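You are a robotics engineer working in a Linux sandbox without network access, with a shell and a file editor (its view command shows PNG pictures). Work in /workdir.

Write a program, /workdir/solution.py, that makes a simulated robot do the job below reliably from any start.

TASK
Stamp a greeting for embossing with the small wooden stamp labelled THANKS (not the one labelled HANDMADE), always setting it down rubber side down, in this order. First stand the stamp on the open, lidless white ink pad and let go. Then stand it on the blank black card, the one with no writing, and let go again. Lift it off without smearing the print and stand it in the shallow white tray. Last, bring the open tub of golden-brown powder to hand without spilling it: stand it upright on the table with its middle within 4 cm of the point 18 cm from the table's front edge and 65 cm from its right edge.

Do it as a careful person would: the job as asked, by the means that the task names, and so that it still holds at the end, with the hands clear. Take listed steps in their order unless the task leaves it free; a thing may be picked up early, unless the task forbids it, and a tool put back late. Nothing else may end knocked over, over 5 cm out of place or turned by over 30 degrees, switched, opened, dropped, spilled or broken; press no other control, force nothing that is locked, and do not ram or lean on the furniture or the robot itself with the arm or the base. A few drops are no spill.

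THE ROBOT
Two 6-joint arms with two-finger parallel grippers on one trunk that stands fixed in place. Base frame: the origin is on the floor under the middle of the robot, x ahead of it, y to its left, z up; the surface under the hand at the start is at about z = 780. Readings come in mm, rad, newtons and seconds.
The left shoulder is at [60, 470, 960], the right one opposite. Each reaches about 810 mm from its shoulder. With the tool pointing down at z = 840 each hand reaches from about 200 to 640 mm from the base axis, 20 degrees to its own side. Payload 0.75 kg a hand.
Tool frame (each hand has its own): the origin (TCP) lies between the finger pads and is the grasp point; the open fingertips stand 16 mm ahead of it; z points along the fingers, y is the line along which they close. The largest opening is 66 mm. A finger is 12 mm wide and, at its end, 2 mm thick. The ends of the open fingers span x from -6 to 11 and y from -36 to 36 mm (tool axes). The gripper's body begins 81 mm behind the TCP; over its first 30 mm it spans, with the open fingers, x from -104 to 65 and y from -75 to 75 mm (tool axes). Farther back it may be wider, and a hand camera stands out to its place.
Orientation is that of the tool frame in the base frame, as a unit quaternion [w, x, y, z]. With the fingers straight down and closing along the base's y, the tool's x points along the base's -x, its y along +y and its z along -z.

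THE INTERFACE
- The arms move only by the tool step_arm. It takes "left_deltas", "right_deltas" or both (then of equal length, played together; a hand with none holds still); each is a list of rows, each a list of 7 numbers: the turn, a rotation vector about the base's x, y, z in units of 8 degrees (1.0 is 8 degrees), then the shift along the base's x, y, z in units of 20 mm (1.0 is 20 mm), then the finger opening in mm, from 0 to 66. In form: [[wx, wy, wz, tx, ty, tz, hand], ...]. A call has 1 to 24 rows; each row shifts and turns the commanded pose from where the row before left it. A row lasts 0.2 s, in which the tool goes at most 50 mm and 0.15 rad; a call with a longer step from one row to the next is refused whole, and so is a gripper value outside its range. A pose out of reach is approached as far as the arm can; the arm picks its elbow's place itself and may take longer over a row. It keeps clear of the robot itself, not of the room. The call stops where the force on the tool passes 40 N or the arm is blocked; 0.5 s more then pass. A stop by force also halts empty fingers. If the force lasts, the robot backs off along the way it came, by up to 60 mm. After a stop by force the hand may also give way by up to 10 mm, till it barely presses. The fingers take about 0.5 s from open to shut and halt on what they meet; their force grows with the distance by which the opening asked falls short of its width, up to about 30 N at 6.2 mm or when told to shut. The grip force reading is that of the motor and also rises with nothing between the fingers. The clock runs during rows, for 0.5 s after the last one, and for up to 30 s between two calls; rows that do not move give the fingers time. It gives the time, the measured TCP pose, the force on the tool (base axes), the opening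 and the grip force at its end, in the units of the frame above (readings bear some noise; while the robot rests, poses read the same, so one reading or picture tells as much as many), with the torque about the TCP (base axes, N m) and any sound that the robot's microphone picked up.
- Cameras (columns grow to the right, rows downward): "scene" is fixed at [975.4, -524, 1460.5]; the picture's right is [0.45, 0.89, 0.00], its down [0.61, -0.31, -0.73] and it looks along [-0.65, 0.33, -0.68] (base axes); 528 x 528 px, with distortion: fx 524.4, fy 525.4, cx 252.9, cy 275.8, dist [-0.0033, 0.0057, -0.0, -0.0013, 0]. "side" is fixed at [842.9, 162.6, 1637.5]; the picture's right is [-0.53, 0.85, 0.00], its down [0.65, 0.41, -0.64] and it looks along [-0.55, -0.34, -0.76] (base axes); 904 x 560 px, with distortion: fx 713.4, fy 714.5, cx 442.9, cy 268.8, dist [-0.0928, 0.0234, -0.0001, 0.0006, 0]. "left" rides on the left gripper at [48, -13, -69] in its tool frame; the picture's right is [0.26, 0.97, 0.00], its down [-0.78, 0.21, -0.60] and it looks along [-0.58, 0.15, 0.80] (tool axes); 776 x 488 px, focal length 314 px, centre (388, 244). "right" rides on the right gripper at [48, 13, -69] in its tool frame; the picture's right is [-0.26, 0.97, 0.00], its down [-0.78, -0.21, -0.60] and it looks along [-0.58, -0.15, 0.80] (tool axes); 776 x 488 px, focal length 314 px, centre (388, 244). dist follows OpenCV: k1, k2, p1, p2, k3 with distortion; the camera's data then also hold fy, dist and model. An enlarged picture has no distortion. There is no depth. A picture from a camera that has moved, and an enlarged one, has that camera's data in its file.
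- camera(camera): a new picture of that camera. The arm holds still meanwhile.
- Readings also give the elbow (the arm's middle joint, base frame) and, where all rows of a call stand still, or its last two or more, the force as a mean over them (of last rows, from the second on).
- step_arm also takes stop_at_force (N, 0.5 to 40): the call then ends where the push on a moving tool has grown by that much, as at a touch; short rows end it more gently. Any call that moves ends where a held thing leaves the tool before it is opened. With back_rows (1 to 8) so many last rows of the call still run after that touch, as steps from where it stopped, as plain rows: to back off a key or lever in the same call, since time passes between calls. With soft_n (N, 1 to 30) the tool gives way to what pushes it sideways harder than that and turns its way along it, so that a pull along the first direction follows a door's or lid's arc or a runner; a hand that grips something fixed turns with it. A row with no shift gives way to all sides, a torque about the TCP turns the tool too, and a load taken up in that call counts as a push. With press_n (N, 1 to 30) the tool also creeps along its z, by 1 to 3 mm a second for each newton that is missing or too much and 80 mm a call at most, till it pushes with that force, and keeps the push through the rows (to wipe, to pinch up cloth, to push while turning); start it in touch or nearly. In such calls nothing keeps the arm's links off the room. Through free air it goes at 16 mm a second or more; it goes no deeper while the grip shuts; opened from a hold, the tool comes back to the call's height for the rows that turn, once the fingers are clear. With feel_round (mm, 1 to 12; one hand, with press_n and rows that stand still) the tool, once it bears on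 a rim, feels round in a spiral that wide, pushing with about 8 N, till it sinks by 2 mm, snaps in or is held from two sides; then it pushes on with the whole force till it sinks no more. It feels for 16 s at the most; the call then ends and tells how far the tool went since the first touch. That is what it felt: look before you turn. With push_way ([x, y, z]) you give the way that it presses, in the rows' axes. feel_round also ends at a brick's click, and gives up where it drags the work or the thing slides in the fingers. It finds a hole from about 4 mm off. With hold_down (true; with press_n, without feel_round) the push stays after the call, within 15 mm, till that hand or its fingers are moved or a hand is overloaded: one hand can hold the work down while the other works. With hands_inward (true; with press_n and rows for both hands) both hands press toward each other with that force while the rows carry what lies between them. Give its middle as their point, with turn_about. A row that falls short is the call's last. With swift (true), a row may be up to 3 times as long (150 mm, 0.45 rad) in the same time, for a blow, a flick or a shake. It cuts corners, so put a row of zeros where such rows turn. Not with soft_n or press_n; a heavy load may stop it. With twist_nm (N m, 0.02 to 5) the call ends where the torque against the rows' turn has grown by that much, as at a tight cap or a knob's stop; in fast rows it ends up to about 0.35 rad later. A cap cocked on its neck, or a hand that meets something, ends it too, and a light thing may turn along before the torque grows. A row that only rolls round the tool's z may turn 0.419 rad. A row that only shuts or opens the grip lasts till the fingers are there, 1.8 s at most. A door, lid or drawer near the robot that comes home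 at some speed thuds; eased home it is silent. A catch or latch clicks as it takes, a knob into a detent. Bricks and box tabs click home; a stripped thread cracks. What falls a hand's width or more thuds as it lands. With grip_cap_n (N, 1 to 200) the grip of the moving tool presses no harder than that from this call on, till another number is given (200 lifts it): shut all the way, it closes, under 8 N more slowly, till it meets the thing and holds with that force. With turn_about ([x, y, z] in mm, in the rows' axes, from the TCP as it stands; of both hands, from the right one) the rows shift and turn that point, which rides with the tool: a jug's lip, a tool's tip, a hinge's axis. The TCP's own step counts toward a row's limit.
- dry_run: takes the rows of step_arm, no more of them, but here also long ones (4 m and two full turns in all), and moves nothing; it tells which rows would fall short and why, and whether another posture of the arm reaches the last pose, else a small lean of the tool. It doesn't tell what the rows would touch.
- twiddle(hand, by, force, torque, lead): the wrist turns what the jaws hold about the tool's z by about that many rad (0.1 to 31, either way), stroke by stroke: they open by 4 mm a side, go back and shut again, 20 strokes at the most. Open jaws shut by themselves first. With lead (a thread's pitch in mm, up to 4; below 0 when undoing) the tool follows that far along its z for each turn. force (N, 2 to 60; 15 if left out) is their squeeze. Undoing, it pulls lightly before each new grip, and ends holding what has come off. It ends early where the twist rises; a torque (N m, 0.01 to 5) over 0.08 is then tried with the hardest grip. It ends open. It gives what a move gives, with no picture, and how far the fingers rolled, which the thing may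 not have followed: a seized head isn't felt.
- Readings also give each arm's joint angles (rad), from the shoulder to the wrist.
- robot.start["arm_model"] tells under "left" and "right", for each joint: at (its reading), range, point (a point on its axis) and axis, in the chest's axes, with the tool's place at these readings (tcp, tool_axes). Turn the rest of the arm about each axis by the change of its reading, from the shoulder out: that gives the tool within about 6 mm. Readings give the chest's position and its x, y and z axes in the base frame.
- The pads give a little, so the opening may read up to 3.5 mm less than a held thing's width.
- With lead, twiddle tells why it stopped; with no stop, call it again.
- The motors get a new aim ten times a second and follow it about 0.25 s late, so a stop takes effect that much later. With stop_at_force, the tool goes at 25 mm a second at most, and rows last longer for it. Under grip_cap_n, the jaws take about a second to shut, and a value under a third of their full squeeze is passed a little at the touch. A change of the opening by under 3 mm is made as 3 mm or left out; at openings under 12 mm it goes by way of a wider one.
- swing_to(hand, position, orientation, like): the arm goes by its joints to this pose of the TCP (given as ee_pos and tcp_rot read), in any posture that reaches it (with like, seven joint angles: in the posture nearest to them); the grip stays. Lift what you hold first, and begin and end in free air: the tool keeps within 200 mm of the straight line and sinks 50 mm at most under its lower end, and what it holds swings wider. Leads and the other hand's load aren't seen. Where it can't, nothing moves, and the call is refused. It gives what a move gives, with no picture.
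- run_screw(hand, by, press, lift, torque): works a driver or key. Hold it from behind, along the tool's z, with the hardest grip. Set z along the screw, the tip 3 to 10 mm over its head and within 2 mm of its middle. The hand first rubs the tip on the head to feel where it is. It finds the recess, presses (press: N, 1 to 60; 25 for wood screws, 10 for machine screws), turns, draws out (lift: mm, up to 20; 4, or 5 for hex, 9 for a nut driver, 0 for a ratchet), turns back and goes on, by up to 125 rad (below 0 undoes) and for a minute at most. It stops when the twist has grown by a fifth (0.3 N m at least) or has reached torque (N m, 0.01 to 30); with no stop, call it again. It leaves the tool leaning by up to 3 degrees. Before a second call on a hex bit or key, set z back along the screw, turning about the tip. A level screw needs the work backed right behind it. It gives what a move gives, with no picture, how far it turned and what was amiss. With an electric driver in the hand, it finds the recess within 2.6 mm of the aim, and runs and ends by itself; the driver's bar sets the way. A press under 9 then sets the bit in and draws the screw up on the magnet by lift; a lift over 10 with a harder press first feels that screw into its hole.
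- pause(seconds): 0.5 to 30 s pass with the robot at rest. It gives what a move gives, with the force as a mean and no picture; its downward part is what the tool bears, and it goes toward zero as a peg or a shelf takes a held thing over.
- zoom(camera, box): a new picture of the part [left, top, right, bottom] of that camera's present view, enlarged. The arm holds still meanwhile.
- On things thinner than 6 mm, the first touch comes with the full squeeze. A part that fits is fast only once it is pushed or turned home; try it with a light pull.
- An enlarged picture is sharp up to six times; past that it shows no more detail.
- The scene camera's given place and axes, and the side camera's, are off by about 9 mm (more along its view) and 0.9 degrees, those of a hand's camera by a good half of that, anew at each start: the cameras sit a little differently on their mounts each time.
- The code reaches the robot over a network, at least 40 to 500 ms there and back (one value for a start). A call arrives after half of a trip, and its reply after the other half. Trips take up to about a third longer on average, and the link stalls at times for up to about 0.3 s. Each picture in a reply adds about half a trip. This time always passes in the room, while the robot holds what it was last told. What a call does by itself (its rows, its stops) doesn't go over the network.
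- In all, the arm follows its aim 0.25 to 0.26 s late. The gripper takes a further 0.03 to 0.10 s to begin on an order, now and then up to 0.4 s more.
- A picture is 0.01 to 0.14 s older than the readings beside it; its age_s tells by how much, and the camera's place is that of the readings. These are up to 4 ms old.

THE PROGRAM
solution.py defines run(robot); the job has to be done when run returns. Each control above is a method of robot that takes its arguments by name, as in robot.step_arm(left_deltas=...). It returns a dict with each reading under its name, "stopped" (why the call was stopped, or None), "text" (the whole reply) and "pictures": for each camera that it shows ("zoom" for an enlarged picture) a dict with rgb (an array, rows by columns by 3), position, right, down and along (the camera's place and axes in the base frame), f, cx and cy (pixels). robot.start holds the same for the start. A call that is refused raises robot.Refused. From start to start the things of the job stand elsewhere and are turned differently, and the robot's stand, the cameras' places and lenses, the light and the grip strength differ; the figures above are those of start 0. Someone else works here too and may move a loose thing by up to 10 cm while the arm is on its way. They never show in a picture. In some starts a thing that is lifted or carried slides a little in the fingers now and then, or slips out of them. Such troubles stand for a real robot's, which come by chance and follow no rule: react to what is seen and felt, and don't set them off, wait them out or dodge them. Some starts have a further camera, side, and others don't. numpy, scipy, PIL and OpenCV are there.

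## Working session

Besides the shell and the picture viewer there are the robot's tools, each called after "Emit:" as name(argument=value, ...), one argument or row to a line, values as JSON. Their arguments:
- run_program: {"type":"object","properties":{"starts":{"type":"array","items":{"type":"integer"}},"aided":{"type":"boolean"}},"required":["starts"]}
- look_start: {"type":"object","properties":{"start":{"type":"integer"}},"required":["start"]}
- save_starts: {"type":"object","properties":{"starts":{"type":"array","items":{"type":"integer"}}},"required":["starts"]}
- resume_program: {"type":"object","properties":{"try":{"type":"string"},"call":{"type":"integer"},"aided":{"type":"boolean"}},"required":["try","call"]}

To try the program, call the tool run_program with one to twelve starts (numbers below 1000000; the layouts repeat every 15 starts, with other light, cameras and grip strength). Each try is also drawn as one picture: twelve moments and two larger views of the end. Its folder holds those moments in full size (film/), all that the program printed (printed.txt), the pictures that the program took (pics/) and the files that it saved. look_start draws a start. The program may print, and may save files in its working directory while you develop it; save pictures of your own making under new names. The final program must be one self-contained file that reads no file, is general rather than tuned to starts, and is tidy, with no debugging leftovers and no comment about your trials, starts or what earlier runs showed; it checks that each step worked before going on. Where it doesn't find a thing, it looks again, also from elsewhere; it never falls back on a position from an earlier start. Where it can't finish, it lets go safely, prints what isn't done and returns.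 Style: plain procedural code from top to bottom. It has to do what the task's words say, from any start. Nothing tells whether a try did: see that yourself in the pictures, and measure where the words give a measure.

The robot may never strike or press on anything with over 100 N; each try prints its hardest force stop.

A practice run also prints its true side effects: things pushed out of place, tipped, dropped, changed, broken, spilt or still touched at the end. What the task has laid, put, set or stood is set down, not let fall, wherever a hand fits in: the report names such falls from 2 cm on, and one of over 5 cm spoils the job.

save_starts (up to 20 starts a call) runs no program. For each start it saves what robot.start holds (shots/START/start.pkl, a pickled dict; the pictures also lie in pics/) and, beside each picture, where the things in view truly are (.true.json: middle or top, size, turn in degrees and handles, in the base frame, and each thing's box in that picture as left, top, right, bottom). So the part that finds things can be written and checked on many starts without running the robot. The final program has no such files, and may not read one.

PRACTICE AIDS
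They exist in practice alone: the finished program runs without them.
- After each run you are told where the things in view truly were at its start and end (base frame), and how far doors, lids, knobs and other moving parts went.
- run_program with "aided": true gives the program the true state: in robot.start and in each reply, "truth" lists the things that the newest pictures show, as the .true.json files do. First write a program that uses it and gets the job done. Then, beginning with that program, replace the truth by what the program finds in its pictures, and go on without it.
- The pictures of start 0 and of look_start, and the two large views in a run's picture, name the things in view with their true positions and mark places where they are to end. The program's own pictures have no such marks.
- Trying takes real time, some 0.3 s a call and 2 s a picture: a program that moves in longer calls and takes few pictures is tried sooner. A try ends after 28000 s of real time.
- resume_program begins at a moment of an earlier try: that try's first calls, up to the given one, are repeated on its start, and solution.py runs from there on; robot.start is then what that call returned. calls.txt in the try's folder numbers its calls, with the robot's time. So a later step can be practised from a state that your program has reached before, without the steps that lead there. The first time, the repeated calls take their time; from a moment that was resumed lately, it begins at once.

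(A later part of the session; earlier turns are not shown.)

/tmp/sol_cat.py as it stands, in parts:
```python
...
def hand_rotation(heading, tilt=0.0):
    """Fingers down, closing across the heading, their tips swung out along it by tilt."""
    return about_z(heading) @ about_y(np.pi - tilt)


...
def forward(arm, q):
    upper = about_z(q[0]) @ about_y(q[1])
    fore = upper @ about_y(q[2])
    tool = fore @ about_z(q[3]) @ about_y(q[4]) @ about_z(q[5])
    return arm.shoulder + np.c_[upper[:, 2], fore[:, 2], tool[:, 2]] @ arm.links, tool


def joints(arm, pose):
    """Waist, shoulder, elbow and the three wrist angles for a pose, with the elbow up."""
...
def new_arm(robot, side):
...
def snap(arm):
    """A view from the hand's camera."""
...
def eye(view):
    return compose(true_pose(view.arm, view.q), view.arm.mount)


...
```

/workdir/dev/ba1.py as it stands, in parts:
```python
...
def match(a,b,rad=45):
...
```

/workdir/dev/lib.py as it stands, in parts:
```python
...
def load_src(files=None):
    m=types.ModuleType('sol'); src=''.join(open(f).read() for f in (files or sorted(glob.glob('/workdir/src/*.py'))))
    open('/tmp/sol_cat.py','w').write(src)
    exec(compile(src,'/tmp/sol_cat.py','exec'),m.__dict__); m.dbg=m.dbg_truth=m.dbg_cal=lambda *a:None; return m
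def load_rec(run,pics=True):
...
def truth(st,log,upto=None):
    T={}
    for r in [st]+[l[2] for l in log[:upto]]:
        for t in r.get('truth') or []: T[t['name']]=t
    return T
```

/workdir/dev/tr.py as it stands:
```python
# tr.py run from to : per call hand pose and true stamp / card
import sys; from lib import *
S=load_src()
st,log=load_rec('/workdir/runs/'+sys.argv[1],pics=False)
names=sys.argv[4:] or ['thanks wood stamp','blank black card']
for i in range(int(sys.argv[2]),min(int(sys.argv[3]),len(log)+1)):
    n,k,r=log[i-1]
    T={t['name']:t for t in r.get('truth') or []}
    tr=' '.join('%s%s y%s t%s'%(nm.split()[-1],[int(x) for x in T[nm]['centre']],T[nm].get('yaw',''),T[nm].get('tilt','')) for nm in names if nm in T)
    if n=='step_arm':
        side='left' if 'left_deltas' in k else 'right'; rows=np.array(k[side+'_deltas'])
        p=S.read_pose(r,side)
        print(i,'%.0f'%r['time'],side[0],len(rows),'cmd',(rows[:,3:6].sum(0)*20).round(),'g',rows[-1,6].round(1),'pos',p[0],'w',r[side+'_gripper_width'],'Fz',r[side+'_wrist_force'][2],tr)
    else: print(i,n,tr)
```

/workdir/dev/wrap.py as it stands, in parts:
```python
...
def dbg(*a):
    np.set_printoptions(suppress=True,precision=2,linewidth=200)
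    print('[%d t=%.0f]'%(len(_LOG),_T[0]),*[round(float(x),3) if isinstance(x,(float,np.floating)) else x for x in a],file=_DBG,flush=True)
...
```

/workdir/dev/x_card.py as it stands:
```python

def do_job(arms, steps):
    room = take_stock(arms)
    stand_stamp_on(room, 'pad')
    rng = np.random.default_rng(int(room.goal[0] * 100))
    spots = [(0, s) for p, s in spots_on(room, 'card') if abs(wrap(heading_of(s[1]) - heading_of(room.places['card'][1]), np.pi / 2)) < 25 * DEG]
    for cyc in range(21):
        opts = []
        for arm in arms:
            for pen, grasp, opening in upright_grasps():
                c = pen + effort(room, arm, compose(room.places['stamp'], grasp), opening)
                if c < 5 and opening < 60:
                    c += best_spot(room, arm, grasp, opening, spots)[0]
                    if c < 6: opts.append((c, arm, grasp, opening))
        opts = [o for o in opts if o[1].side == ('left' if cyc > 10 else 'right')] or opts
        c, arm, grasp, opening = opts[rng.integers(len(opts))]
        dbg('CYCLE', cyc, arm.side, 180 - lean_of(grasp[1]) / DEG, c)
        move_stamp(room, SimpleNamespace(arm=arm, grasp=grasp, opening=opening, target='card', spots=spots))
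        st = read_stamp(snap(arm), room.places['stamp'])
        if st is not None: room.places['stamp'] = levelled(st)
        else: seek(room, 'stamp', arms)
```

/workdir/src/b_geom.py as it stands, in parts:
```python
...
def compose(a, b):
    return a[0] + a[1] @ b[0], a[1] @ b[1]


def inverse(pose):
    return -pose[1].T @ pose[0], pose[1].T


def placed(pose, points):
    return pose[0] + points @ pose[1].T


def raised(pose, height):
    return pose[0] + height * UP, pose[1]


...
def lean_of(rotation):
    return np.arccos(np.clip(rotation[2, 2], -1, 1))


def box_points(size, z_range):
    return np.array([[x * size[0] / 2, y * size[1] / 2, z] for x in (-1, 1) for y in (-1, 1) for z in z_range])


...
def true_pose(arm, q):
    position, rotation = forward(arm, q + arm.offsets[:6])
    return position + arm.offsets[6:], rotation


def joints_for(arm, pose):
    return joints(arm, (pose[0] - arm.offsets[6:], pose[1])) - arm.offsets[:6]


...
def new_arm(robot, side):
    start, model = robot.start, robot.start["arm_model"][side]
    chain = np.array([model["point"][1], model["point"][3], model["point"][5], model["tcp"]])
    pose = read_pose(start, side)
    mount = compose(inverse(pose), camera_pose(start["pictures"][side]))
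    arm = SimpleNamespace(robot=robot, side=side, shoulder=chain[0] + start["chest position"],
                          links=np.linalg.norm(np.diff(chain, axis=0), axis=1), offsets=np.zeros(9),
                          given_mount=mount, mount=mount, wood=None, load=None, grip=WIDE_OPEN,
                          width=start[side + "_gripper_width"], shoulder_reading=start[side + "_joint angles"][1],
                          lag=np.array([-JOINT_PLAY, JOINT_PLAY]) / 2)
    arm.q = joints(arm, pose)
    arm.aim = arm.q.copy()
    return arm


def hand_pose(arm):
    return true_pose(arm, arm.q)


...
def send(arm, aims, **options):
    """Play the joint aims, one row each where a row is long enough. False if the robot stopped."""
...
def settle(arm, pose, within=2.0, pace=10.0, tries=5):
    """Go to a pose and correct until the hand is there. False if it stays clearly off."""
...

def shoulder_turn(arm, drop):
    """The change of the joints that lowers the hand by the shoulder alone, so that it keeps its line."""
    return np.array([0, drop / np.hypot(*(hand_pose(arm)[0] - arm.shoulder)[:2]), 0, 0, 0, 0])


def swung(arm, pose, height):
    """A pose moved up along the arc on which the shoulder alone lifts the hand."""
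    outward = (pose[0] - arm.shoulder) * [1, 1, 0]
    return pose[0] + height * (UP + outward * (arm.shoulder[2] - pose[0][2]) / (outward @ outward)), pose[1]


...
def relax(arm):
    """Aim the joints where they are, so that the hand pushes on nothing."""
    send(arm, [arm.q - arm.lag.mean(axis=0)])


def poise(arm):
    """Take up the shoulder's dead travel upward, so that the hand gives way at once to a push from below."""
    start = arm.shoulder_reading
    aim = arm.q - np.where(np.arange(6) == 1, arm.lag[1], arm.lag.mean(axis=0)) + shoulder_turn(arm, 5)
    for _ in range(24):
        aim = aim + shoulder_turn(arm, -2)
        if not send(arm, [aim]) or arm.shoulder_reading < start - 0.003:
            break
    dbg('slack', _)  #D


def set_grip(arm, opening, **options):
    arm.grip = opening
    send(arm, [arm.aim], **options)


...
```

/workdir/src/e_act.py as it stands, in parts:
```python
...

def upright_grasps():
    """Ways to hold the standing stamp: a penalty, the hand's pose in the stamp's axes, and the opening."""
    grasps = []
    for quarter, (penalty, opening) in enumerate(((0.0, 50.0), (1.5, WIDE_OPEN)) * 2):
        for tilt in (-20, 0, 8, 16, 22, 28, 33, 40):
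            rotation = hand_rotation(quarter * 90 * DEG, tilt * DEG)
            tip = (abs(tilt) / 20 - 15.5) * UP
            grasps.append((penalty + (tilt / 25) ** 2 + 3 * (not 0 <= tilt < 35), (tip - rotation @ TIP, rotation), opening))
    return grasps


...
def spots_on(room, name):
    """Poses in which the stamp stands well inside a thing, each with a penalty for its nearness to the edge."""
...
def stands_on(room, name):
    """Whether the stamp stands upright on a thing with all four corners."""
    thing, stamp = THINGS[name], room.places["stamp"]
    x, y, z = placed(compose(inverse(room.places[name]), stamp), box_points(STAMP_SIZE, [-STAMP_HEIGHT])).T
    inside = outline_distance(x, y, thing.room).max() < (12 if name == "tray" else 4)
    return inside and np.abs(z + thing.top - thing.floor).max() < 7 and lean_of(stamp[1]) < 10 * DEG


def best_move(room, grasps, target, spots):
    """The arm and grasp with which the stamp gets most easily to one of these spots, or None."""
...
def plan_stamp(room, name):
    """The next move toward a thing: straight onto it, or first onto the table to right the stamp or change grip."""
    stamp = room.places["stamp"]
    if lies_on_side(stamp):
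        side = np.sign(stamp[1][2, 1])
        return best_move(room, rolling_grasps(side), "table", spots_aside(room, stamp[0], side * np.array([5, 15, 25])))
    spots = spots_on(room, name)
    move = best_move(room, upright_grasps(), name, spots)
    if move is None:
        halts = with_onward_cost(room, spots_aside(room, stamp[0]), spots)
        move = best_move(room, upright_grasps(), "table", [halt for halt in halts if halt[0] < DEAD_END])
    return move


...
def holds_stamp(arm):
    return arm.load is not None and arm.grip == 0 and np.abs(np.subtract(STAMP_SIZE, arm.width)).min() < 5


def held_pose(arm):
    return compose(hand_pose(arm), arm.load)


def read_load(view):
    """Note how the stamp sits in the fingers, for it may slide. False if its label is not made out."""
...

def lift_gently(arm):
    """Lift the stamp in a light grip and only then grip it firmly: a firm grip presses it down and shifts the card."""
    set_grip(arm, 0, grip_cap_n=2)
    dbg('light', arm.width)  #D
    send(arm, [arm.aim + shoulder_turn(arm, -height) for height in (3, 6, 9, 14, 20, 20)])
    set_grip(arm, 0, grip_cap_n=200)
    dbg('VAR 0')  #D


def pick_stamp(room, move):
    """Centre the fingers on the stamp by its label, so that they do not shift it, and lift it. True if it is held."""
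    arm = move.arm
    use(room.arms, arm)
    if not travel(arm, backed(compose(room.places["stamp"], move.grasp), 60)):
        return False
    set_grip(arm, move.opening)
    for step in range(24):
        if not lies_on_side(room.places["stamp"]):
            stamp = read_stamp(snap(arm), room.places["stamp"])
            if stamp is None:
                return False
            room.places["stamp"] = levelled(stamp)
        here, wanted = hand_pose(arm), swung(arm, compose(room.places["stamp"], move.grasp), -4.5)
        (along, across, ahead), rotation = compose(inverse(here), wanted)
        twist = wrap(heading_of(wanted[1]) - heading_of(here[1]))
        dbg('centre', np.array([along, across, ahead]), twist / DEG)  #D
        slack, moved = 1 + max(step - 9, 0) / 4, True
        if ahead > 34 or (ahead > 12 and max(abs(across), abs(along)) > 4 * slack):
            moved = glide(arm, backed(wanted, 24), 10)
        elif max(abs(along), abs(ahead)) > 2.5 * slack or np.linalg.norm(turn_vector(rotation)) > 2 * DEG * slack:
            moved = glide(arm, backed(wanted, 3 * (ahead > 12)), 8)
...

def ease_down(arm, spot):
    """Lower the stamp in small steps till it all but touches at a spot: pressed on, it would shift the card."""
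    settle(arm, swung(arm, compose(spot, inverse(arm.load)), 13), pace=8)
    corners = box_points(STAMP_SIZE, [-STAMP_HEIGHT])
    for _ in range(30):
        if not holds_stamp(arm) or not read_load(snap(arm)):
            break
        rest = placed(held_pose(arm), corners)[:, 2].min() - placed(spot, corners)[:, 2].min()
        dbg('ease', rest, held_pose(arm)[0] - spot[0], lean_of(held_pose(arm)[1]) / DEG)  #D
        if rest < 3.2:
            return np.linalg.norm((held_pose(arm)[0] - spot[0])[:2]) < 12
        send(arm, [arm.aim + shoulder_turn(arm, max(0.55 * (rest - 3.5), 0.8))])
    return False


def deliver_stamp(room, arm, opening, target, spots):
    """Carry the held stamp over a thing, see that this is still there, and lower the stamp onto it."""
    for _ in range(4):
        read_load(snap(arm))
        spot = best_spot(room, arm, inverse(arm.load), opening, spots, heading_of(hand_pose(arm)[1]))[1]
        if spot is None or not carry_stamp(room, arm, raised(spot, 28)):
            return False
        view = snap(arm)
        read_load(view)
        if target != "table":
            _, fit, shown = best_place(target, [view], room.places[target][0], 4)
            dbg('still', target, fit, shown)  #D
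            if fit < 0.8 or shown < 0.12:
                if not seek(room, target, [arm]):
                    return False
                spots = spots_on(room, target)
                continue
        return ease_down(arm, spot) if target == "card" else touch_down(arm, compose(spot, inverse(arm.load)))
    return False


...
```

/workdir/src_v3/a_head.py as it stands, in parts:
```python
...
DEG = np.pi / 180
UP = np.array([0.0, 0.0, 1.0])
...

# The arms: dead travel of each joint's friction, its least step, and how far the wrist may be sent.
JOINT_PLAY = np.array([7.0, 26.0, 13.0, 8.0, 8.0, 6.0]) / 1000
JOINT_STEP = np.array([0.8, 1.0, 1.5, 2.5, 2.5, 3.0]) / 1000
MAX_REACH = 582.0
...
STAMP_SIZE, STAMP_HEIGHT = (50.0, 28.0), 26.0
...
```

```bash
cd /workdir/dev && cat > ease.py <<'E'
import sys,re,glob; from lib import *
jumps=[];rel=[]
for run in sys.argv[1:]:
    run=run.rstrip('/').split('/')[-1]
    try: st,log=load_rec('/workdir/runs/'+run,pics=False)
    except Exception: continue
    prev=None
    for l in open('/workdir/runs/'+run+'/dbg.txt'):
        m=re.match(r'\[(\d+) t=\d+\] ease (\S+) \[(.*)\] (\S+)',l)
        if m:
            r=float(m[2]); e=int(m[1]); lean=float(m[4])
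            if prev is not None: jumps.append((prev,prev-r,max(0.55*(prev-3.5),0.8)))
            prev=r
        elif 'delivered' in l and prev is not None:
            T0,T1=truth(st,log,e),truth(st,log,e+2)
            cor=lambda T:np.array([v for k,v in T['blank black card'].items() if 'own_corner' in k][0])
            sc=lambda T:np.array(T['thanks wood stamp']['centre'])
            dc=(cor(T1)-cor(T0)).mean(0); ds=sc(T1)-sc(T0)
            rel.append((prev,sc(T0)[2]-793.6,np.linalg.norm(dc[:2]),np.linalg.norm(ds[:2]),abs(T1['thanks wood stamp']['yaw']-T0['thanks wood stamp']['yaw']),lean,run,e))
            prev=None
j=np.array(jumps)
for lo,hi in((3.2,4),(4,5),(5,6),(6,8),(8,11),(11,20)):
    s=j[(j[:,0]>=lo)&(j[:,0]<hi)]; print('from',lo,hi,'n',len(s),'cmd',s[:,2].mean().round(1),'jump pct50/90/97/max',np.percentile(s[:,1],[50,90,97,100]).round(1),'lowest after',np.sort(s[:,0]-s[:,1])[:4])
r=np.array([x[:6] for x in rel]); print(len(r))
for lo,hi in((-2,.9),(.9,1.9),(1.9,2.9),(2.9,3.9),(3.9,6)):
    s=r[(r[:,1]>=lo)&(r[:,1]<hi)]
    if len(s): print('true h',lo,hi,'n',len(s),'est',s[:,0].mean().round(1),'card mean/max',s[:,2].mean().round(1),s[:,2].max().round(1),'stamp',s[:,3].mean().round(1),s[:,3].max().round(1),'yaw',s[:,4].mean().round(1),s[:,4].max())
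print('true - est',np.percentile(r[:,1]-r[:,0],[0,5,50,95,100]))
for x in sorted(rel,key=lambda x:-x[4])[:8]: print(np.round(x[:6],1),x[6:])
E
python3 ease.py ../runs/01[3-7]_* ../runs/020_*
```

```text
from 3.2 4 n 148 cmd 0.8 jump pct50/90/97/max [0.4 1.9 2.9 3.5] lowest after [0.17 0.27 0.49 0.56]
from 4 5 n 178 cmd 0.8 jump pct50/90/97/max [0.4 2.  3.4 4.3] lowest after [0.35 0.61 0.67 0.77]
from 5 6 n 87 cmd 1.1 jump pct50/90/97/max [0.8 3.1 4.7 5.3] lowest after [0.34 0.59 0.65 1.26]
from 6 8 n 161 cmd 2.0 jump pct50/90/97/max [1.7 3.7 4.3 5.1] lowest after [1.22 1.88 1.98 2.25]
from 8 11 n 145 cmd 3.1 jump pct50/90/97/max [2.2 4.8 6.5 6.9] lowest after [1.46 2.08 2.59 2.88]
from 11 20 n 218 cmd 5.2 jump pct50/90/97/max [3.9 6.  6.7 9.4] lowest after [3.77 4.33 4.36 4.84]
159
true h -2 0.9 n 17 est 0.7 card mean/max 0.9 11.1 stamp 0.3 1.4 yaw 0.2 1.0
true h 0.9 1.9 n 32 est 1.6 card mean/max 0.3 1.5 stamp 0.9 2.0 yaw 0.4 2.0
true h 1.9 2.9 n 60 est 2.6 card mean/max 0.6 1.4 stamp 1.1 2.2 yaw 0.7 4.0
true h 2.9 3.9 n 47 est 2.9 card mean/max 0.8 1.9 stamp 1.5 3.2 yaw 0.9 5.0
true h 3.9 6 n 3 est 3.0 card mean/max 1.3 1.9 stamp 2.4 2.8 yaw 1.7 3.0
true - est [-1.43 -0.76  0.04  0.91  1.55]
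[2.5 3.4 0.8 2.2 5.  2.2] ('020_start8', 440)
[2.7 3.4 1.9 3.2 4.  0.9] ('017_start16', 943)
[1.6 2.4 0.8 1.4 4.  2.6] ('020_start8', 312)
[3.1 2.4 0.4 2.2 3.  1. ] ('017_start16', 986)
[2.9 3.4 1.2 1.4 3.  2. ] ('017_start8', 434)
[3.1 4.4 1.2 2.8 3.  1.3] ('017_start8', 469)
[1.3 2.4 0.8 1.4 2.  1.4] ('013_start10', 111)
[2.2 3.4 1.  1.  2.  1.6] ('013_start8', 101)
```

```bash
cd /workdir/dev && python3 tr.py 020_start8 790 804 | cut -c1-200; python3 var.py ../runs/020_* | cut -c1-220; python3 var2.py 0 ../runs/020_* | cut -c1-200
```

```text
790 camera stamp[353, -69, 794] y-66.0 t0 card[360, -78, 780] y t
791 915 l 3 cmd [0. 0. 0.] g 50.0 pos [364.1 -48.8 800.9] w 49.8 Fz 2.4 stamp[353, -69, 794] y-66.0 t0 card[360, -78, 780] y t
792 camera stamp[353, -69, 794] y-66.0 t0 card[360, -78, 780] y t
793 917 l 3 cmd [0. 0. 0.] g 50.0 pos [364.  -48.9 800.8] w 49.8 Fz 3.0 stamp[353, -69, 794] y-66.0 t0 card[360, -78, 780] y t
794 camera stamp[353, -69, 794] y-66.0 t0 card[360, -78, 780] y t
795 918 l 1 cmd [ 4. -2. 19.] g 50.0 pos [364.2 -48.8 800.9] w 49.8 Fz -4.5 stamp[353, -69, 794] y-66.0 t0 card[360, -78, 780] y t
796 919 l 1 cmd [ 0. -0.  2.] g 50.0 pos [364.4 -48.9 801.2] w 49.8 Fz -6.9 stamp[353, -69, 794] y-66.0 t0 card[360, -78, 780] y t
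797 920 l 1 cmd [ 0. -0.  2.] g 50.0 pos [364.2 -48.6 801.3] w 49.8 Fz -8.0 stamp[353, -69, 794] y-66.0 t0 card[360, -78, 780] y t
798 921 l 1 cmd [ 0. -0.  2.] g 50.0 pos [364.2 -48.6 801.7] w 49.8 Fz -7.1 stamp[353, -69, 794] y-66.0 t0 card[360, -78, 780] y t
799 922 l 1 cmd [ 0. -0.  2.] g 50.0 pos [364.9 -49.7 803.8] w 49.8 Fz -5.9 stamp[353, -69, 794] y-66.0 t0 card[360, -78, 780] y t
800 924 l 1 cmd [0. 0. 0.] g 0.0 pos [365.4 -48.7 804.9] w 27.4 Fz -0.9 stamp[355, -68, 794] y-66.0 t0 card[358, -79, 780] y t
801 926 l 6 cmd [ 2. -3. 20.] g 0.0 pos [368.5 -52.2 822.1] w 27.7 Fz -6.9 stamp[358, -71, 811] y-66.0 t2 card[358, -79, 780] y t
802 928 l 1 cmd [0. 0. 0.] g 0.0 pos [368.4 -52.1 822.7] w 26.9 Fz -8.1 stamp[358, -71, 812] y-66.0 t2 card[358, -79, 780] y t
803 camera stamp[358, -72, 812] y-66.0 t2 card[358, -79, 780] y t
VAR 0 mean 0.52 [0.0, 0.0, 0.0, 0.0, 0.0, 0.0, 0.0, 0.0, 0.0, 0.0, 0.0, 0.0, 0.0, 0.0, 0.0, 0.0, 0.0, 0.0, 0.0, 0.0, 0.0, 0.0, 0.0, 0.0, 0.5, 0.5, 0.6, 0.6, 0.6, 1.0, 1.0, 1.1, 1.2, 1.8, 2.7, 3.0, 4.7]
  4.7 8 892 l | 2.9s w27.7 F3 card  0.5 st  2, 0 hz  4 | 2.9s w12.0 F0 card  4.3 st  4, 0 hz 18 | 0.9s w0.0 F25 card  0.0 st  0, 0 hz -0
  3.0 16 418 r | 2.9s w27.8 F4 card  3.0 st  1, 0 hz  1 | 1.7s w27.8 F4 card  0.2 st -4,18 hz 18 | 1.3s w26.9 F30 card  0.0 st -0, 0 hz  0
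  2.7 8 799 l | 2.4s w27.4 F12 card  2.7 st  2, 0 hz  1 | 1.9s w27.7 F4 card  0.0 st  2,17 hz 17 | 1.5s w26.9 F30 card  0.0 st  0, 1 hz  1
  1.8 8 374 r | 3.1s w27.7 F5 card  1.8 st -2, 0 hz  1 | 2.0s w27.7 F4 card  0.0 st  6,17 hz 17 | 0.9s w26.9 F30 card  0.0 st  1, 1 hz  1
  1.2 16 872 l | 2.8s w27.8 F3 card  1.2 st -2, 0 hz  2 | 1.8s w27.8 F4 card  0.0 st  3,18 hz 18 | 1.3s w26.9 F30 card  0.0 st  0, 1 hz  0
V0 16 173 r centred  0.5 tip before [ -3.8   0.9 -13.1] after [ -3.5   0.7 -11.6] stamp [0.2 1. ] yaw 0.0 card [0. 0.] in lift [0. 0.]
V0 16 214 r centred  0.5 tip before [  0.5   0.5 -11.4] after [  0.1   0.1 -10.6] stamp [0. 0.] yaw 0.0 card [0. 0.] in lift [0. 0.]
V0 16 254 r centred  0.3 tip before [ -0.7  -0.7 -13.8] after [ -0.5  -1.  -13.4] stamp [-0.2 -1. ] yaw 0.0 card [0.1 0.5] in lift [0. 0.]
V0 16 290 r centred  0.1 tip before [ -0.4   0.2 -17.2] after [  0.    0.4 -15.8] stamp [0. 0.] yaw 0.0 card [0.2 1. ] in lift [0. 0.]
V0 16 340 r centred -0.7 tip before [  0.1   0.3 -15.7] after [  0.8   1.5 -14.7] stamp [-0.5  2.2] yaw 0.0 card [-0.  1.] in lift [0. 0.]
V0 16 379 r centred -0.4 tip before [ -0.9  -0.1 -13.9] after [ -1.5  -1.3 -11.9] stamp [-0.2 -1. ] yaw 0.0 card [0. 0.] in lift [0. 0.]
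V0 16 418 r centred  0.2 tip before [  0.1   0.3 -16. ] after [  0.4   1.1 -15.3] stamp [1.2 0.8] yaw 0.0 card [0.7 2.9] in lift [-0.2  0.1]
V0 16 455 r centred  0.2 tip before [  1.3   0.6 -16.7] after [  0.6   0.5 -14.9] stamp [-0.7  1.2] yaw 0.0 card [0. 0.] in lift [0. 0.]
V0 16 498 r centred -0.1 tip before [ -0.8  -0.4 -15.4] after [ -0.5  -0.3 -14.8] stamp [0.2 1. ] yaw 0.0 card [0. 0.] in lift [0. 0.]
V0 16 551 l centred  0.4 tip before [ -1.5  -0.4 -14.2] after [ -2.1  -0.5 -11.9] stamp [-1.2 -0.7] yaw 0.0 card [0. 0.] in lift [0. 0.]
V0 16 591 l centred  0.5 tip before [ -1.9  -0.6 -11.5] after [ -2.4  -0.3 -10.4] stamp [-1.   0.2] yaw -1.0 card [0. 0.] in lift [0. 0.]
V0 16 639 l centred  0.3 tip before [  0.1  -0.6 -15.5] after [ -0.   -0.7 -13.9] stamp [ 0.8 -1.2] yaw 0.0 card [0. 0.] in lift [0. 0.]
V0 16 674 l centred -0.6 tip before [  0.3  -1.  -15.3] after [ -0.5  -1.3 -12. ] stamp [-0.2 -1. ] yaw 0.0 card [0. 0.] in lift [0. 0.]
V0 16 732 l centred  0.4 tip before [ -2.   -0.2 -13.3] after [ -3.4  -0.6 -11.7] stamp [-0.2 -1. ] yaw 0.0 card [0. 0.] in lift [0. 0.]
V0 16 769 l centred -0.2 tip before [  1.4   0.  -15.9] after [  0.9  -0.6 -14.4] stamp [0. 0.] yaw -1.0 card [-0.1 -0.5] in lift [0. 0.]
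V0 16 823 l centred  0.3 tip before [ -0.2  -0.7 -14.8] after [ -0.7  -0.2 -13.3] stamp [-1.  -0.3] yaw -1.0 card [-0.3 -0.6] in lift [-0.1  0.2]
V0 16 872 l centred -0.4 tip before [  1.8  -1.2 -16.4] after [  1.   -0.4 -13.9] stamp [-0.4 -2.2] yaw -1.0 card [-1.   0.7] in lift [0. 0.]
V0 16 909 l centred -0.5 tip before [  0.4  -0.8 -14.5] after [  0.6   0.  -13.1] stamp [ 0.3 -1. ] yaw 0.0 card [0. 0.] in lift [0. 0.]
V0 16 948 l centred -0.6 tip before [  0.5  -1.1 -14.9] after [  0.2  -0.5 -12.9] stamp [-0.6 -1.3] yaw 0.0 card [0. 0.] in lift [0. 0.]
V0 8 158 r centred -0.4 tip before [  1.3   0.5 -14.7] after [  1.6   0.7 -13. ] stamp [1.  0.3] yaw 0.0 card [0. 0.] in lift [0. 0.]
V0 8 206 r centred  0.3 tip before [  0.4   0.5 -13.8] after [  0.7   1.1 -11.8] stamp [0.7 1.2] yaw 1.0 card [0. 0.] in lift [0. 0.]
V0 8 242 r centred -0.1 tip before [  0.6   0.2 -15.7] after [  1.3   0.8 -14.4] stamp [1.  0.3] yaw 0.0 card [0.2 0.3] in lift [-0.1  0.2]
V0 8 291 r centred -0.2 tip before [  0.2  -0.7 -16.5] after [  1.7   1.4 -12.9] stamp [0.7 1.2] yaw 0.0 card [0. 0.] in lift [0. 0.]
V0 8 332 r centred  0.1 tip before [  1.5   0.7 -12.5] after [  1.    0.2 -11.9] stamp [1.  0.2] yaw 0.0 card [0. 0.] in lift [0. 0.]
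V0 8 374 r centred -0.2 tip before [ -0.2  -1.5 -15.9] after [ -0.5  -1.3 -15.2] stamp [-0.4 -2.2] yaw 0.0 card [ 0.2 -1.8] in lift [0. 0.]
V0 8 421 r centred  0.2 tip before [ -0.2  -1.3 -14.2] after [  0.3  -0.8 -13.1] stamp [ 0.3 -1. ] yaw 0.0 card [0. 0.] in lift [0. 0.]
V0 8 457 r centred  0.6 tip before [ -0.3  -0.6 -14.1] after [  0.3   0.7 -12.1] stamp [0. 0.] yaw 0.0 card [0. 0.] in lift [0. 0.]
V0 8 500 r centred -0.2 tip before [  0.7  -0.2 -12.9] after [  0.3   0.8 -11.3] stamp [-0.3  1. ] yaw 0.0 card [0. 0.] in lift [0. 0.]
V0 8 537 r centred  0.1 tip before [ -0.3  -0.3 -13.2] after [  0.1   0.2 -11.2] stamp [0. 0.] yaw 0.0 card [0. 0.] in lift [0. 0.]
V0 8 591 l centred -0.1 tip before [  0.8  -1.1 -15.4] after [  1.1  -0.9 -14.1] stamp [1. 0.] yaw 0.0 card [0. 0.] in lift [0. 0.]
V0 8 695 l centred -0.5 tip before [  0.2   0.5 -11.3] after [ -0.1  -0.3 -10.6] stamp [0.4 0.9] yaw -1.0 card [0. 0.] in lift [0. 0.]
V0 8 743 l centred -0.3 tip before [  0.8   0.5 -12. ] after [ 2.6  0.9 -8. ] stamp [0.3 1. ] yaw -1.0 card [-0.1  0.5] in lift [0. 0.]
V0 8 799 l centred -0.7 tip before [  0.9   0.5 -16.4] after [  0.2   1.5 -15.3] stamp [-0.1  2.2] yaw 0.0 card [ 0.5 -2.7] in lift [0. 0.]
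V0 8 839 l centred -0.5 tip before [ -1.1  -0.3 -16.2] after [  0.4   0.3 -13.2] stamp [-0.5  1.3] yaw 0.0 card [0. 0.] in lift [0. 0.]
V0 8 892 l centred -0.6 tip before [ -0.7   1.4 -15.1] after [  2.    1.4 -10.6] stamp [0.  2.2] yaw 0.0 card [0.2 0.4] in lift [3.8 2. ]
V0 8 920 l centred -0.3 tip before [ -1.3   0.6 -17.7] after [ -0.2   0.5 -16.2] stamp [-0.4  1.3] yaw 0.0 card [0.  1.1] in lift [0. 0.]
V0 8 958 l centred -0.3 tip before [  0.3  -0.3 -13.4] after [  0.6  -0.1 -11.2] stamp [-0.3  1. ] yaw 0.0 card [0. 0.] in lift [0. 0.]
```

```bash
cd /workdir/dev && python3 - <<'E'
import sys,re,glob; from lib import *
out=[]
for run in sorted(glob.glob('/workdir/runs/01[3-7]_*')+glob.glob('/workdir/runs/020_*')):
    st,log=load_rec(run,pics=False); s=None
    for l in open(run+'/dbg.txt'):
        m=re.match(r'\[(\d+) t=\d+\] still card',l)
        if m: s=int(m[1])
        m=re.match(r'\[(\d+) t=\d+\] ease (\S+)',l)
        if m and s:
            e=int(m[1]); zs=[r[('left' if 'left_deltas' in k else 'right')+'_ee_pos'][2] for n,k,r in log[s:e] if n=='step_arm']
            if len(zs)<7: out.append((float(m[2]),float(m[2])+min(zs)-zs[-1],len(zs)))
            s=None
o=np.array(out); print(len(o),np.percentile(o,[0,2,10,50,90,100],axis=0))
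st,log=load_rec('/workdir/runs/020_start8',pics=False); S=load_src()
from types import SimpleNamespace as NS
a=S.new_arm(NS(start=st),'right'); print(a.links,a.shoulder)
for p in [(350,-70),(350,30),(300,-170),(450,-70)]:
  for tilt in (0,25):
    q=S.joints(a,(np.array([*p,805.]),S.hand_rotation(np.arctan2(p[1]+470,p[0]-60),tilt*S.DEG))); n=np.eye(6)[2]/1000
    d=S.forward(a,q+n)[0]-S.forward(a,q)[0]; print(p,tilt,'per mrad',np.hypot(*d[:2]).round(2),d[2].round(2))
E
```

```text
159 [[ 9.31  7.31  1.  ]
 [11.06  9.    1.  ]
 [11.8  11.17  1.  ]
 [12.97 12.85  1.  ]
 [14.19 14.17  3.  ]
 [15.05 14.88  6.  ]]
[305.86 299.96 199.71] [  60.1 -470.1  960.2]
(350, -70) 0 per mrad 0.35 -0.26
(350, -70) 25 per mrad 0.39 -0.3
(350, 30) 0 per mrad 0.27 -0.29
(350, 30) 25 per mrad 0.34 -0.34
(300, -170) 0 per mrad 0.41 -0.21
(300, -170) 25 per mrad 0.43 -0.25
(450, -70) 0 per mrad 0.29 -0.29
(450, -70) 25 per mrad 0.36 -0.33
```

```bash
cd /workdir && python3 - <<'E'
p='src/a_head.py'; s=open(p).read()
s=s.replace('''# The arms: dead travel of each joint's friction, its least step, and how far the wrist may be sent.
''','''# The arms: dead travel of each joint's friction, its least step, and how far the wrist may be sent.
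SHOULDER, ELBOW = 1, 2
''')
open(p,'w').write(s)

p='src/b_geom.py'; s=open(p).read()
a=s.index('def shoulder_turn'); b=s.index('def swung')
s=s[:a]+'''def dip(arm, joint, drop):
    """The turn of one joint that lowers the hand by so much; the other joints then cannot lead it astray."""
    nudge = np.eye(6)[joint] / 1000
    return nudge * drop / (forward(arm, arm.q)[0][2] - forward(arm, arm.q + nudge)[0][2])


'''+s[b:]
s=s.replace('shoulder_turn(arm, ','dip(arm, SHOULDER, ').replace('np.arange(6) == 1,','np.arange(6) == SHOULDER,')
s=s.replace('["_joint angles"][1]','XX').replace('"_joint angles"][1]','"_joint angles"][SHOULDER]')
open(p,'w').write(s)

p='src/e_act.py'; s=open(p).read()
a=s.index('def lift_gently'); b=s.index('def pick_stamp')
s=s[:a]+'''def lift_gently(arm):
    """Lift the stamp clear in a light grip and only then grip it firmly, which on the card would smear the print."""
    clear = hand_pose(arm)[0][2] + 6
    set_grip(arm, 0, grip_cap_n=2)
    dbg('light', arm.width)  #D
    for _ in range(6):
        if hand_pose(arm)[0][2] < clear:
            send(arm, [arm.aim + dip(arm, SHOULDER, -height) for height in (3, 6, 9, 9)])
    set_grip(arm, 0, grip_cap_n=200)
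    dbg('VAR 0')  #D


'''+s[b:]
a=s.index('def ease_down'); b=s.index('def deliver_stamp')
s=s[:a]+'''def ease_down(arm, spot):
    """Lower the stamp by the elbow, which jerks least, till it all but touches: pressed on, it would shift the card."""
    q = joints_for(arm, compose(raised(spot, 2), inverse(arm.load)))
    settle(arm, true_pose(arm, q + dip(arm, ELBOW, -8)), pace=8)
    relax(arm)
    corners = box_points(STAMP_SIZE, [-STAMP_HEIGHT])
    for _ in range(30):
        if not holds_stamp(arm) or not read_load(snap(arm)):
            break
        rest = placed(held_pose(arm), corners)[:, 2].min() - placed(spot, corners)[:, 2].min()
        dbg('ease', rest, held_pose(arm)[0] - spot[0], lean_of(held_pose(arm)[1]) / DEG)  #D
        if rest < 2.8:
            return np.linalg.norm((held_pose(arm)[0] - spot[0])[:2]) < 12
        send(arm, [arm.aim + dip(arm, ELBOW, max(0.55 * (rest - 3), 0.7))])
    return False


'''+s[b:]
s=s.replace('''def upright_grasps():
    """Ways to hold the standing stamp: a penalty, the hand's pose in the stamp's axes, and the opening."""''','''def upright_grasps(depth=14.5):
    """Ways to hold the standing stamp so deep: a penalty, the hand's pose in the stamp's axes, and the opening."""''')
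s=s.replace("tip = (abs(tilt) / 20 - 15.5) * UP","tip = (abs(tilt) / 20 - depth) * UP")
s=s.replace('''    spots = spots_on(room, name)
    move = best_move(room, upright_grasps(), name, spots)
''','''    # Taken high up, a stamp that is a little off the fingers' middle rocks rather than drags the card.
    grasps = upright_grasps(12.0) if stands_on(room, "card") else upright_grasps()
    spots = spots_on(room, name)
    move = best_move(room, grasps, name, spots)
''')
s=s.replace('''move = best_move(room, upright_grasps(), "table", [halt''','''move = best_move(room, grasps, "table", [halt''')
s=s.replace('move.grasp), -4.5)','move.grasp), -4)')
open(p,'w').write(s)
p='dev/x_card.py'; s=open(p).read().replace('upright_grasps()','upright_grasps(12.0)'); open(p,'w').write(s)
E
grep -n "shoulder_turn\|XX" src/*.py; dev/build.sh dev/x_card.py; sed -n '/^def poise/,/^def set_grip/p' src/b_geom.py
```

```text
1425 solution.py
def poise(arm):
    """Take up the shoulder's dead travel upward, so that the hand gives way at once to a push from below."""
    start = arm.shoulder_reading
    aim = arm.q - np.where(np.arange(6) == SHOULDER, arm.lag[1], arm.lag.mean(axis=0)) + dip(arm, SHOULDER, 5)
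    for _ in range(24):
        aim = aim + dip(arm, SHOULDER, -2)
        if not send(arm, [aim]) or arm.shoulder_reading < start - 0.003:
            break
    dbg('slack', _)  #D


def set_grip(arm, opening, **options):
```

Emit:
run_program(
  starts=[8,16],
  aided=true,
)

```text
start 8: the program ran to its end; ended at 1083 s after 932 calls; force stops 0; side effects: none; picture: runs/021_start8/film.png
truly, at the start (base frame, mm): thanks wood stamp middle [373.0, -288.0, 793.0], turned -44.0 degrees; clear ink pad middle [288.0, -182.0, 787.0], turned -13.0 degrees; blank black card middle [350.0, -70.0, 780.0], its own corners [[315.0, -31.0, 780.0], [319.0, -113.0, 780.0], [385.0, -109.0, 780.0], [381.0, -27.0, 780.0]], 100% lying open; powder catch tray middle [379.0, 168.0, 791.0], turned 86.0 degrees; champagne powder tub middle [659.0, -328.0, 807.0], turned -93.0 degrees; table front strip top [325.0, -200.0, 780.0], turned -90.0 degrees; big dandelion stamp middle [579.0, 19.0, 788.0], turned -90.0 degrees; love stamp middle [568.0, 77.0, 788.0], turned -90.0 degrees; second dandelion stamp middle [580.0, 38.0, 788.0], turned -90.0 degrees; right clip middle [656.0, -381.0, 816.0], turned to 96.0 degrees (shut 0.0, open 95.0); powder spoon middle [500.0, -585.0, 787.0], turned 82.0 degrees; clear stamp sheet middle [608.0, 67.0, 786.0], turned -66.0 degrees; left clip middle [662.0, -277.0, 822.0], turned to 62.0 degrees (shut 0.0, open 95.0); wish stamp middle [626.0, 101.0, 788.0], turned -90.0 degrees; sage ink lid middle [620.0, 185.0, 793.0], turned -85.0 degrees; sage ink pad middle [620.0, 185.0, 787.0], turned -85.0 degrees
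truly, at the end (base frame, mm): thanks wood stamp middle [348.0, -67.0, 794.0], turned -66.0 degrees; clear ink pad middle [288.0, -183.0, 787.0], turned -13.0 degrees; blank black card middle [342.0, -58.0, 780.0], its own corners [[309.0, -17.0, 780.0], [309.0, -99.0, 780.0], [375.0, -100.0, 780.0], [375.0, -18.0, 780.0]], 100% lying open; powder catch tray middle [379.0, 168.0, 791.0], turned 86.0 degrees; champagne powder tub middle [659.0, -328.0, 807.0], turned -93.0 degrees; table front strip top [325.0, -200.0, 780.0], turned -90.0 degrees; powder spoon middle [500.0, -585.0, 787.0], turned 82.0 degrees; kraft gift tag middle [510.0, 415.0, 780.0], its own corners [[485.0, 441.0, 780.0], [490.0, 371.0, 780.0], [536.0, 375.0, 780.0], [531.0, 444.0, 780.0]], 100% lying open; white gift tag middle [510.0, 525.0, 780.0], its own corners [[490.0, 555.0, 780.0], [484.0, 485.0, 780.0], [529.0, 481.0, 780.0], [535.0, 551.0, 780.0]], 100% lying open; blank cream card middle [515.0, 300.0, 780.0], its own corners [[485.0, 347.0, 780.0], [479.0, 257.0, 780.0], [545.0, 253.0, 780.0], [551.0, 342.0, 780.0]], 100% lying open; heat tool switch middle [575.0, -704.0, 835.0], slid to 0.0 (shut 0.0, open 8.0); handmade wood stamp middle [610.0, 500.0, 793.0], turned -98.0 degrees; heat tool middle [575.0, -701.0, 805.0], turned -82.0 degrees; right clip middle [656.0, -381.0, 816.0], turned to 96.0 degrees (shut 0.0, open 95.0); coral ink lid middle [620.0, 300.0, 793.0], turned -94.0 degrees; coral ink pad middle [620.0, 300.0, 787.0], turned -94.0 degrees
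truly, parts that move: right clip turns from 0 (shut) to 95 (open) degrees: 96 at the start, 96 to 96 on the way, 96 at the end; left clip turns from 0 (shut) to 95 (open) degrees: 62 at the start, 62 to 62 on the way, 62 at the end; heat tool switch slides from 0 (shut) to 8 (open) mm: 0 at the start, 0 to 0 on the way, 0 at the end
Not done: stand the stamp on the ink pad; stand it on the black card; stand it in the tray; fetch the tub.

start 16: the program ran to its end; ended at 948 s after 909 calls; force stops 0; side effects: none; picture: runs/021_start16/film.png
truly, at the start (base frame, mm): thanks wood stamp middle [438.0, -215.0, 793.0], turned 27.0 degrees; clear ink pad middle [312.0, -153.0, 787.0], turned -86.0 degrees; blank black card middle [350.0, -20.0, 780.0], its own corners [[315.0, 19.0, 780.0], [319.0, -63.0, 780.0], [385.0, -59.0, 780.0], [381.0, 23.0, 780.0]], 100% lying open; powder catch tray middle [332.0, 186.0, 791.0], turned 155.0 degrees; champagne powder tub middle [547.0, -239.0, 807.0], turned 116.0 degrees; table front strip top [325.0, -150.0, 780.0], turned -90.0 degrees; thank you stamp middle [550.0, 119.0, 788.0], turned -90.0 degrees; left clip middle [569.0, -285.0, 822.0], turned to 62.0 degrees (shut 0.0, open 95.0); right clip middle [524.0, -192.0, 816.0], turned to 96.0 degrees (shut 0.0, open 95.0); love stamp middle [568.0, 127.0, 788.0], turned -90.0 degrees; big dandelion stamp middle [579.0, 69.0, 788.0], turned -90.0 degrees; second dandelion stamp middle [580.0, 88.0, 788.0], turned -90.0 degrees; hello stamp middle [589.0, 141.0, 788.0], turned -90.0 degrees; clear stamp sheet middle [608.0, 117.0, 786.0], turned -66.0 degrees; powder spoon middle [500.0, -535.0, 787.0], turned 82.0 degrees; wish stamp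 middle [626.0, 151.0, 788.0], turned -90.0 degrees
truly, at the end (base frame, mm): thanks wood stamp middle [351.0, -21.0, 794.0], turned 164.0 degrees; clear ink pad middle [313.0, -153.0, 787.0], turned -86.0 degrees; blank black card middle [352.0, -17.0, 780.0], its own corners [[315.0, 20.0, 780.0], [324.0, -61.0, 780.0], [390.0, -54.0, 780.0], [381.0, 28.0, 780.0]], 100% lying open; powder catch tray middle [332.0, 186.0, 791.0], turned 155.0 degrees; champagne powder tub middle [547.0, -239.0, 807.0], turned 116.0 degrees; table front strip top [325.0, -150.0, 780.0], turned -90.0 degrees; powder spoon middle [500.0, -535.0, 787.0], turned 82.0 degrees; kraft gift tag middle [510.0, 465.0, 780.0], its own corners [[485.0, 491.0, 780.0], [490.0, 421.0, 780.0], [536.0, 425.0, 780.0], [531.0, 494.0, 780.0]], 100% lying open; blank cream card middle [515.0, 350.0, 780.0], its own corners [[485.0, 397.0, 780.0], [479.0, 307.0, 780.0], [545.0, 303.0, 780.0], [551.0, 392.0, 780.0]], 100% lying open; white gift tag middle [510.0, 575.0, 780.0], its own corners [[490.0, 605.0, 780.0], [484.0, 535.0, 780.0], [529.0, 531.0, 780.0], [535.0, 601.0, 780.0]], 100% lying open; heat tool switch middle [575.0, -654.0, 835.0], slid to 0.0 (shut 0.0, open 8.0); left clip middle [569.0, -285.0, 822.0], turned to 62.0 degrees (shut 0.0, open 95.0); heat tool middle [575.0, -651.0, 805.0], turned -82.0 degrees; fine brush middle [485.0, -710.0, 785.0], turned -88.0 degrees; coral ink lid middle [620.0, 350.0, 793.0], turned -94.0 degrees; coral ink pad middle [620.0, 350.0, 787.0], turned -94.0 degrees
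truly, parts that move: left clip turns from 0 (shut) to 95 (open) degrees: 62 at the start, 62 to 62 on the way, 62 at the end; right clip turns from 0 (shut) to 95 (open) degrees: 96 at the start, 96 to 96 on the way, 96 at the end; heat tool switch slides from 0 (shut) to 8 (open) mm: 0 at the start, 0 to 0 on the way, 0 at the end
Not done: stand the stamp on the ink pad; stand it on the black card; stand it in the tray; fetch the tub.
```

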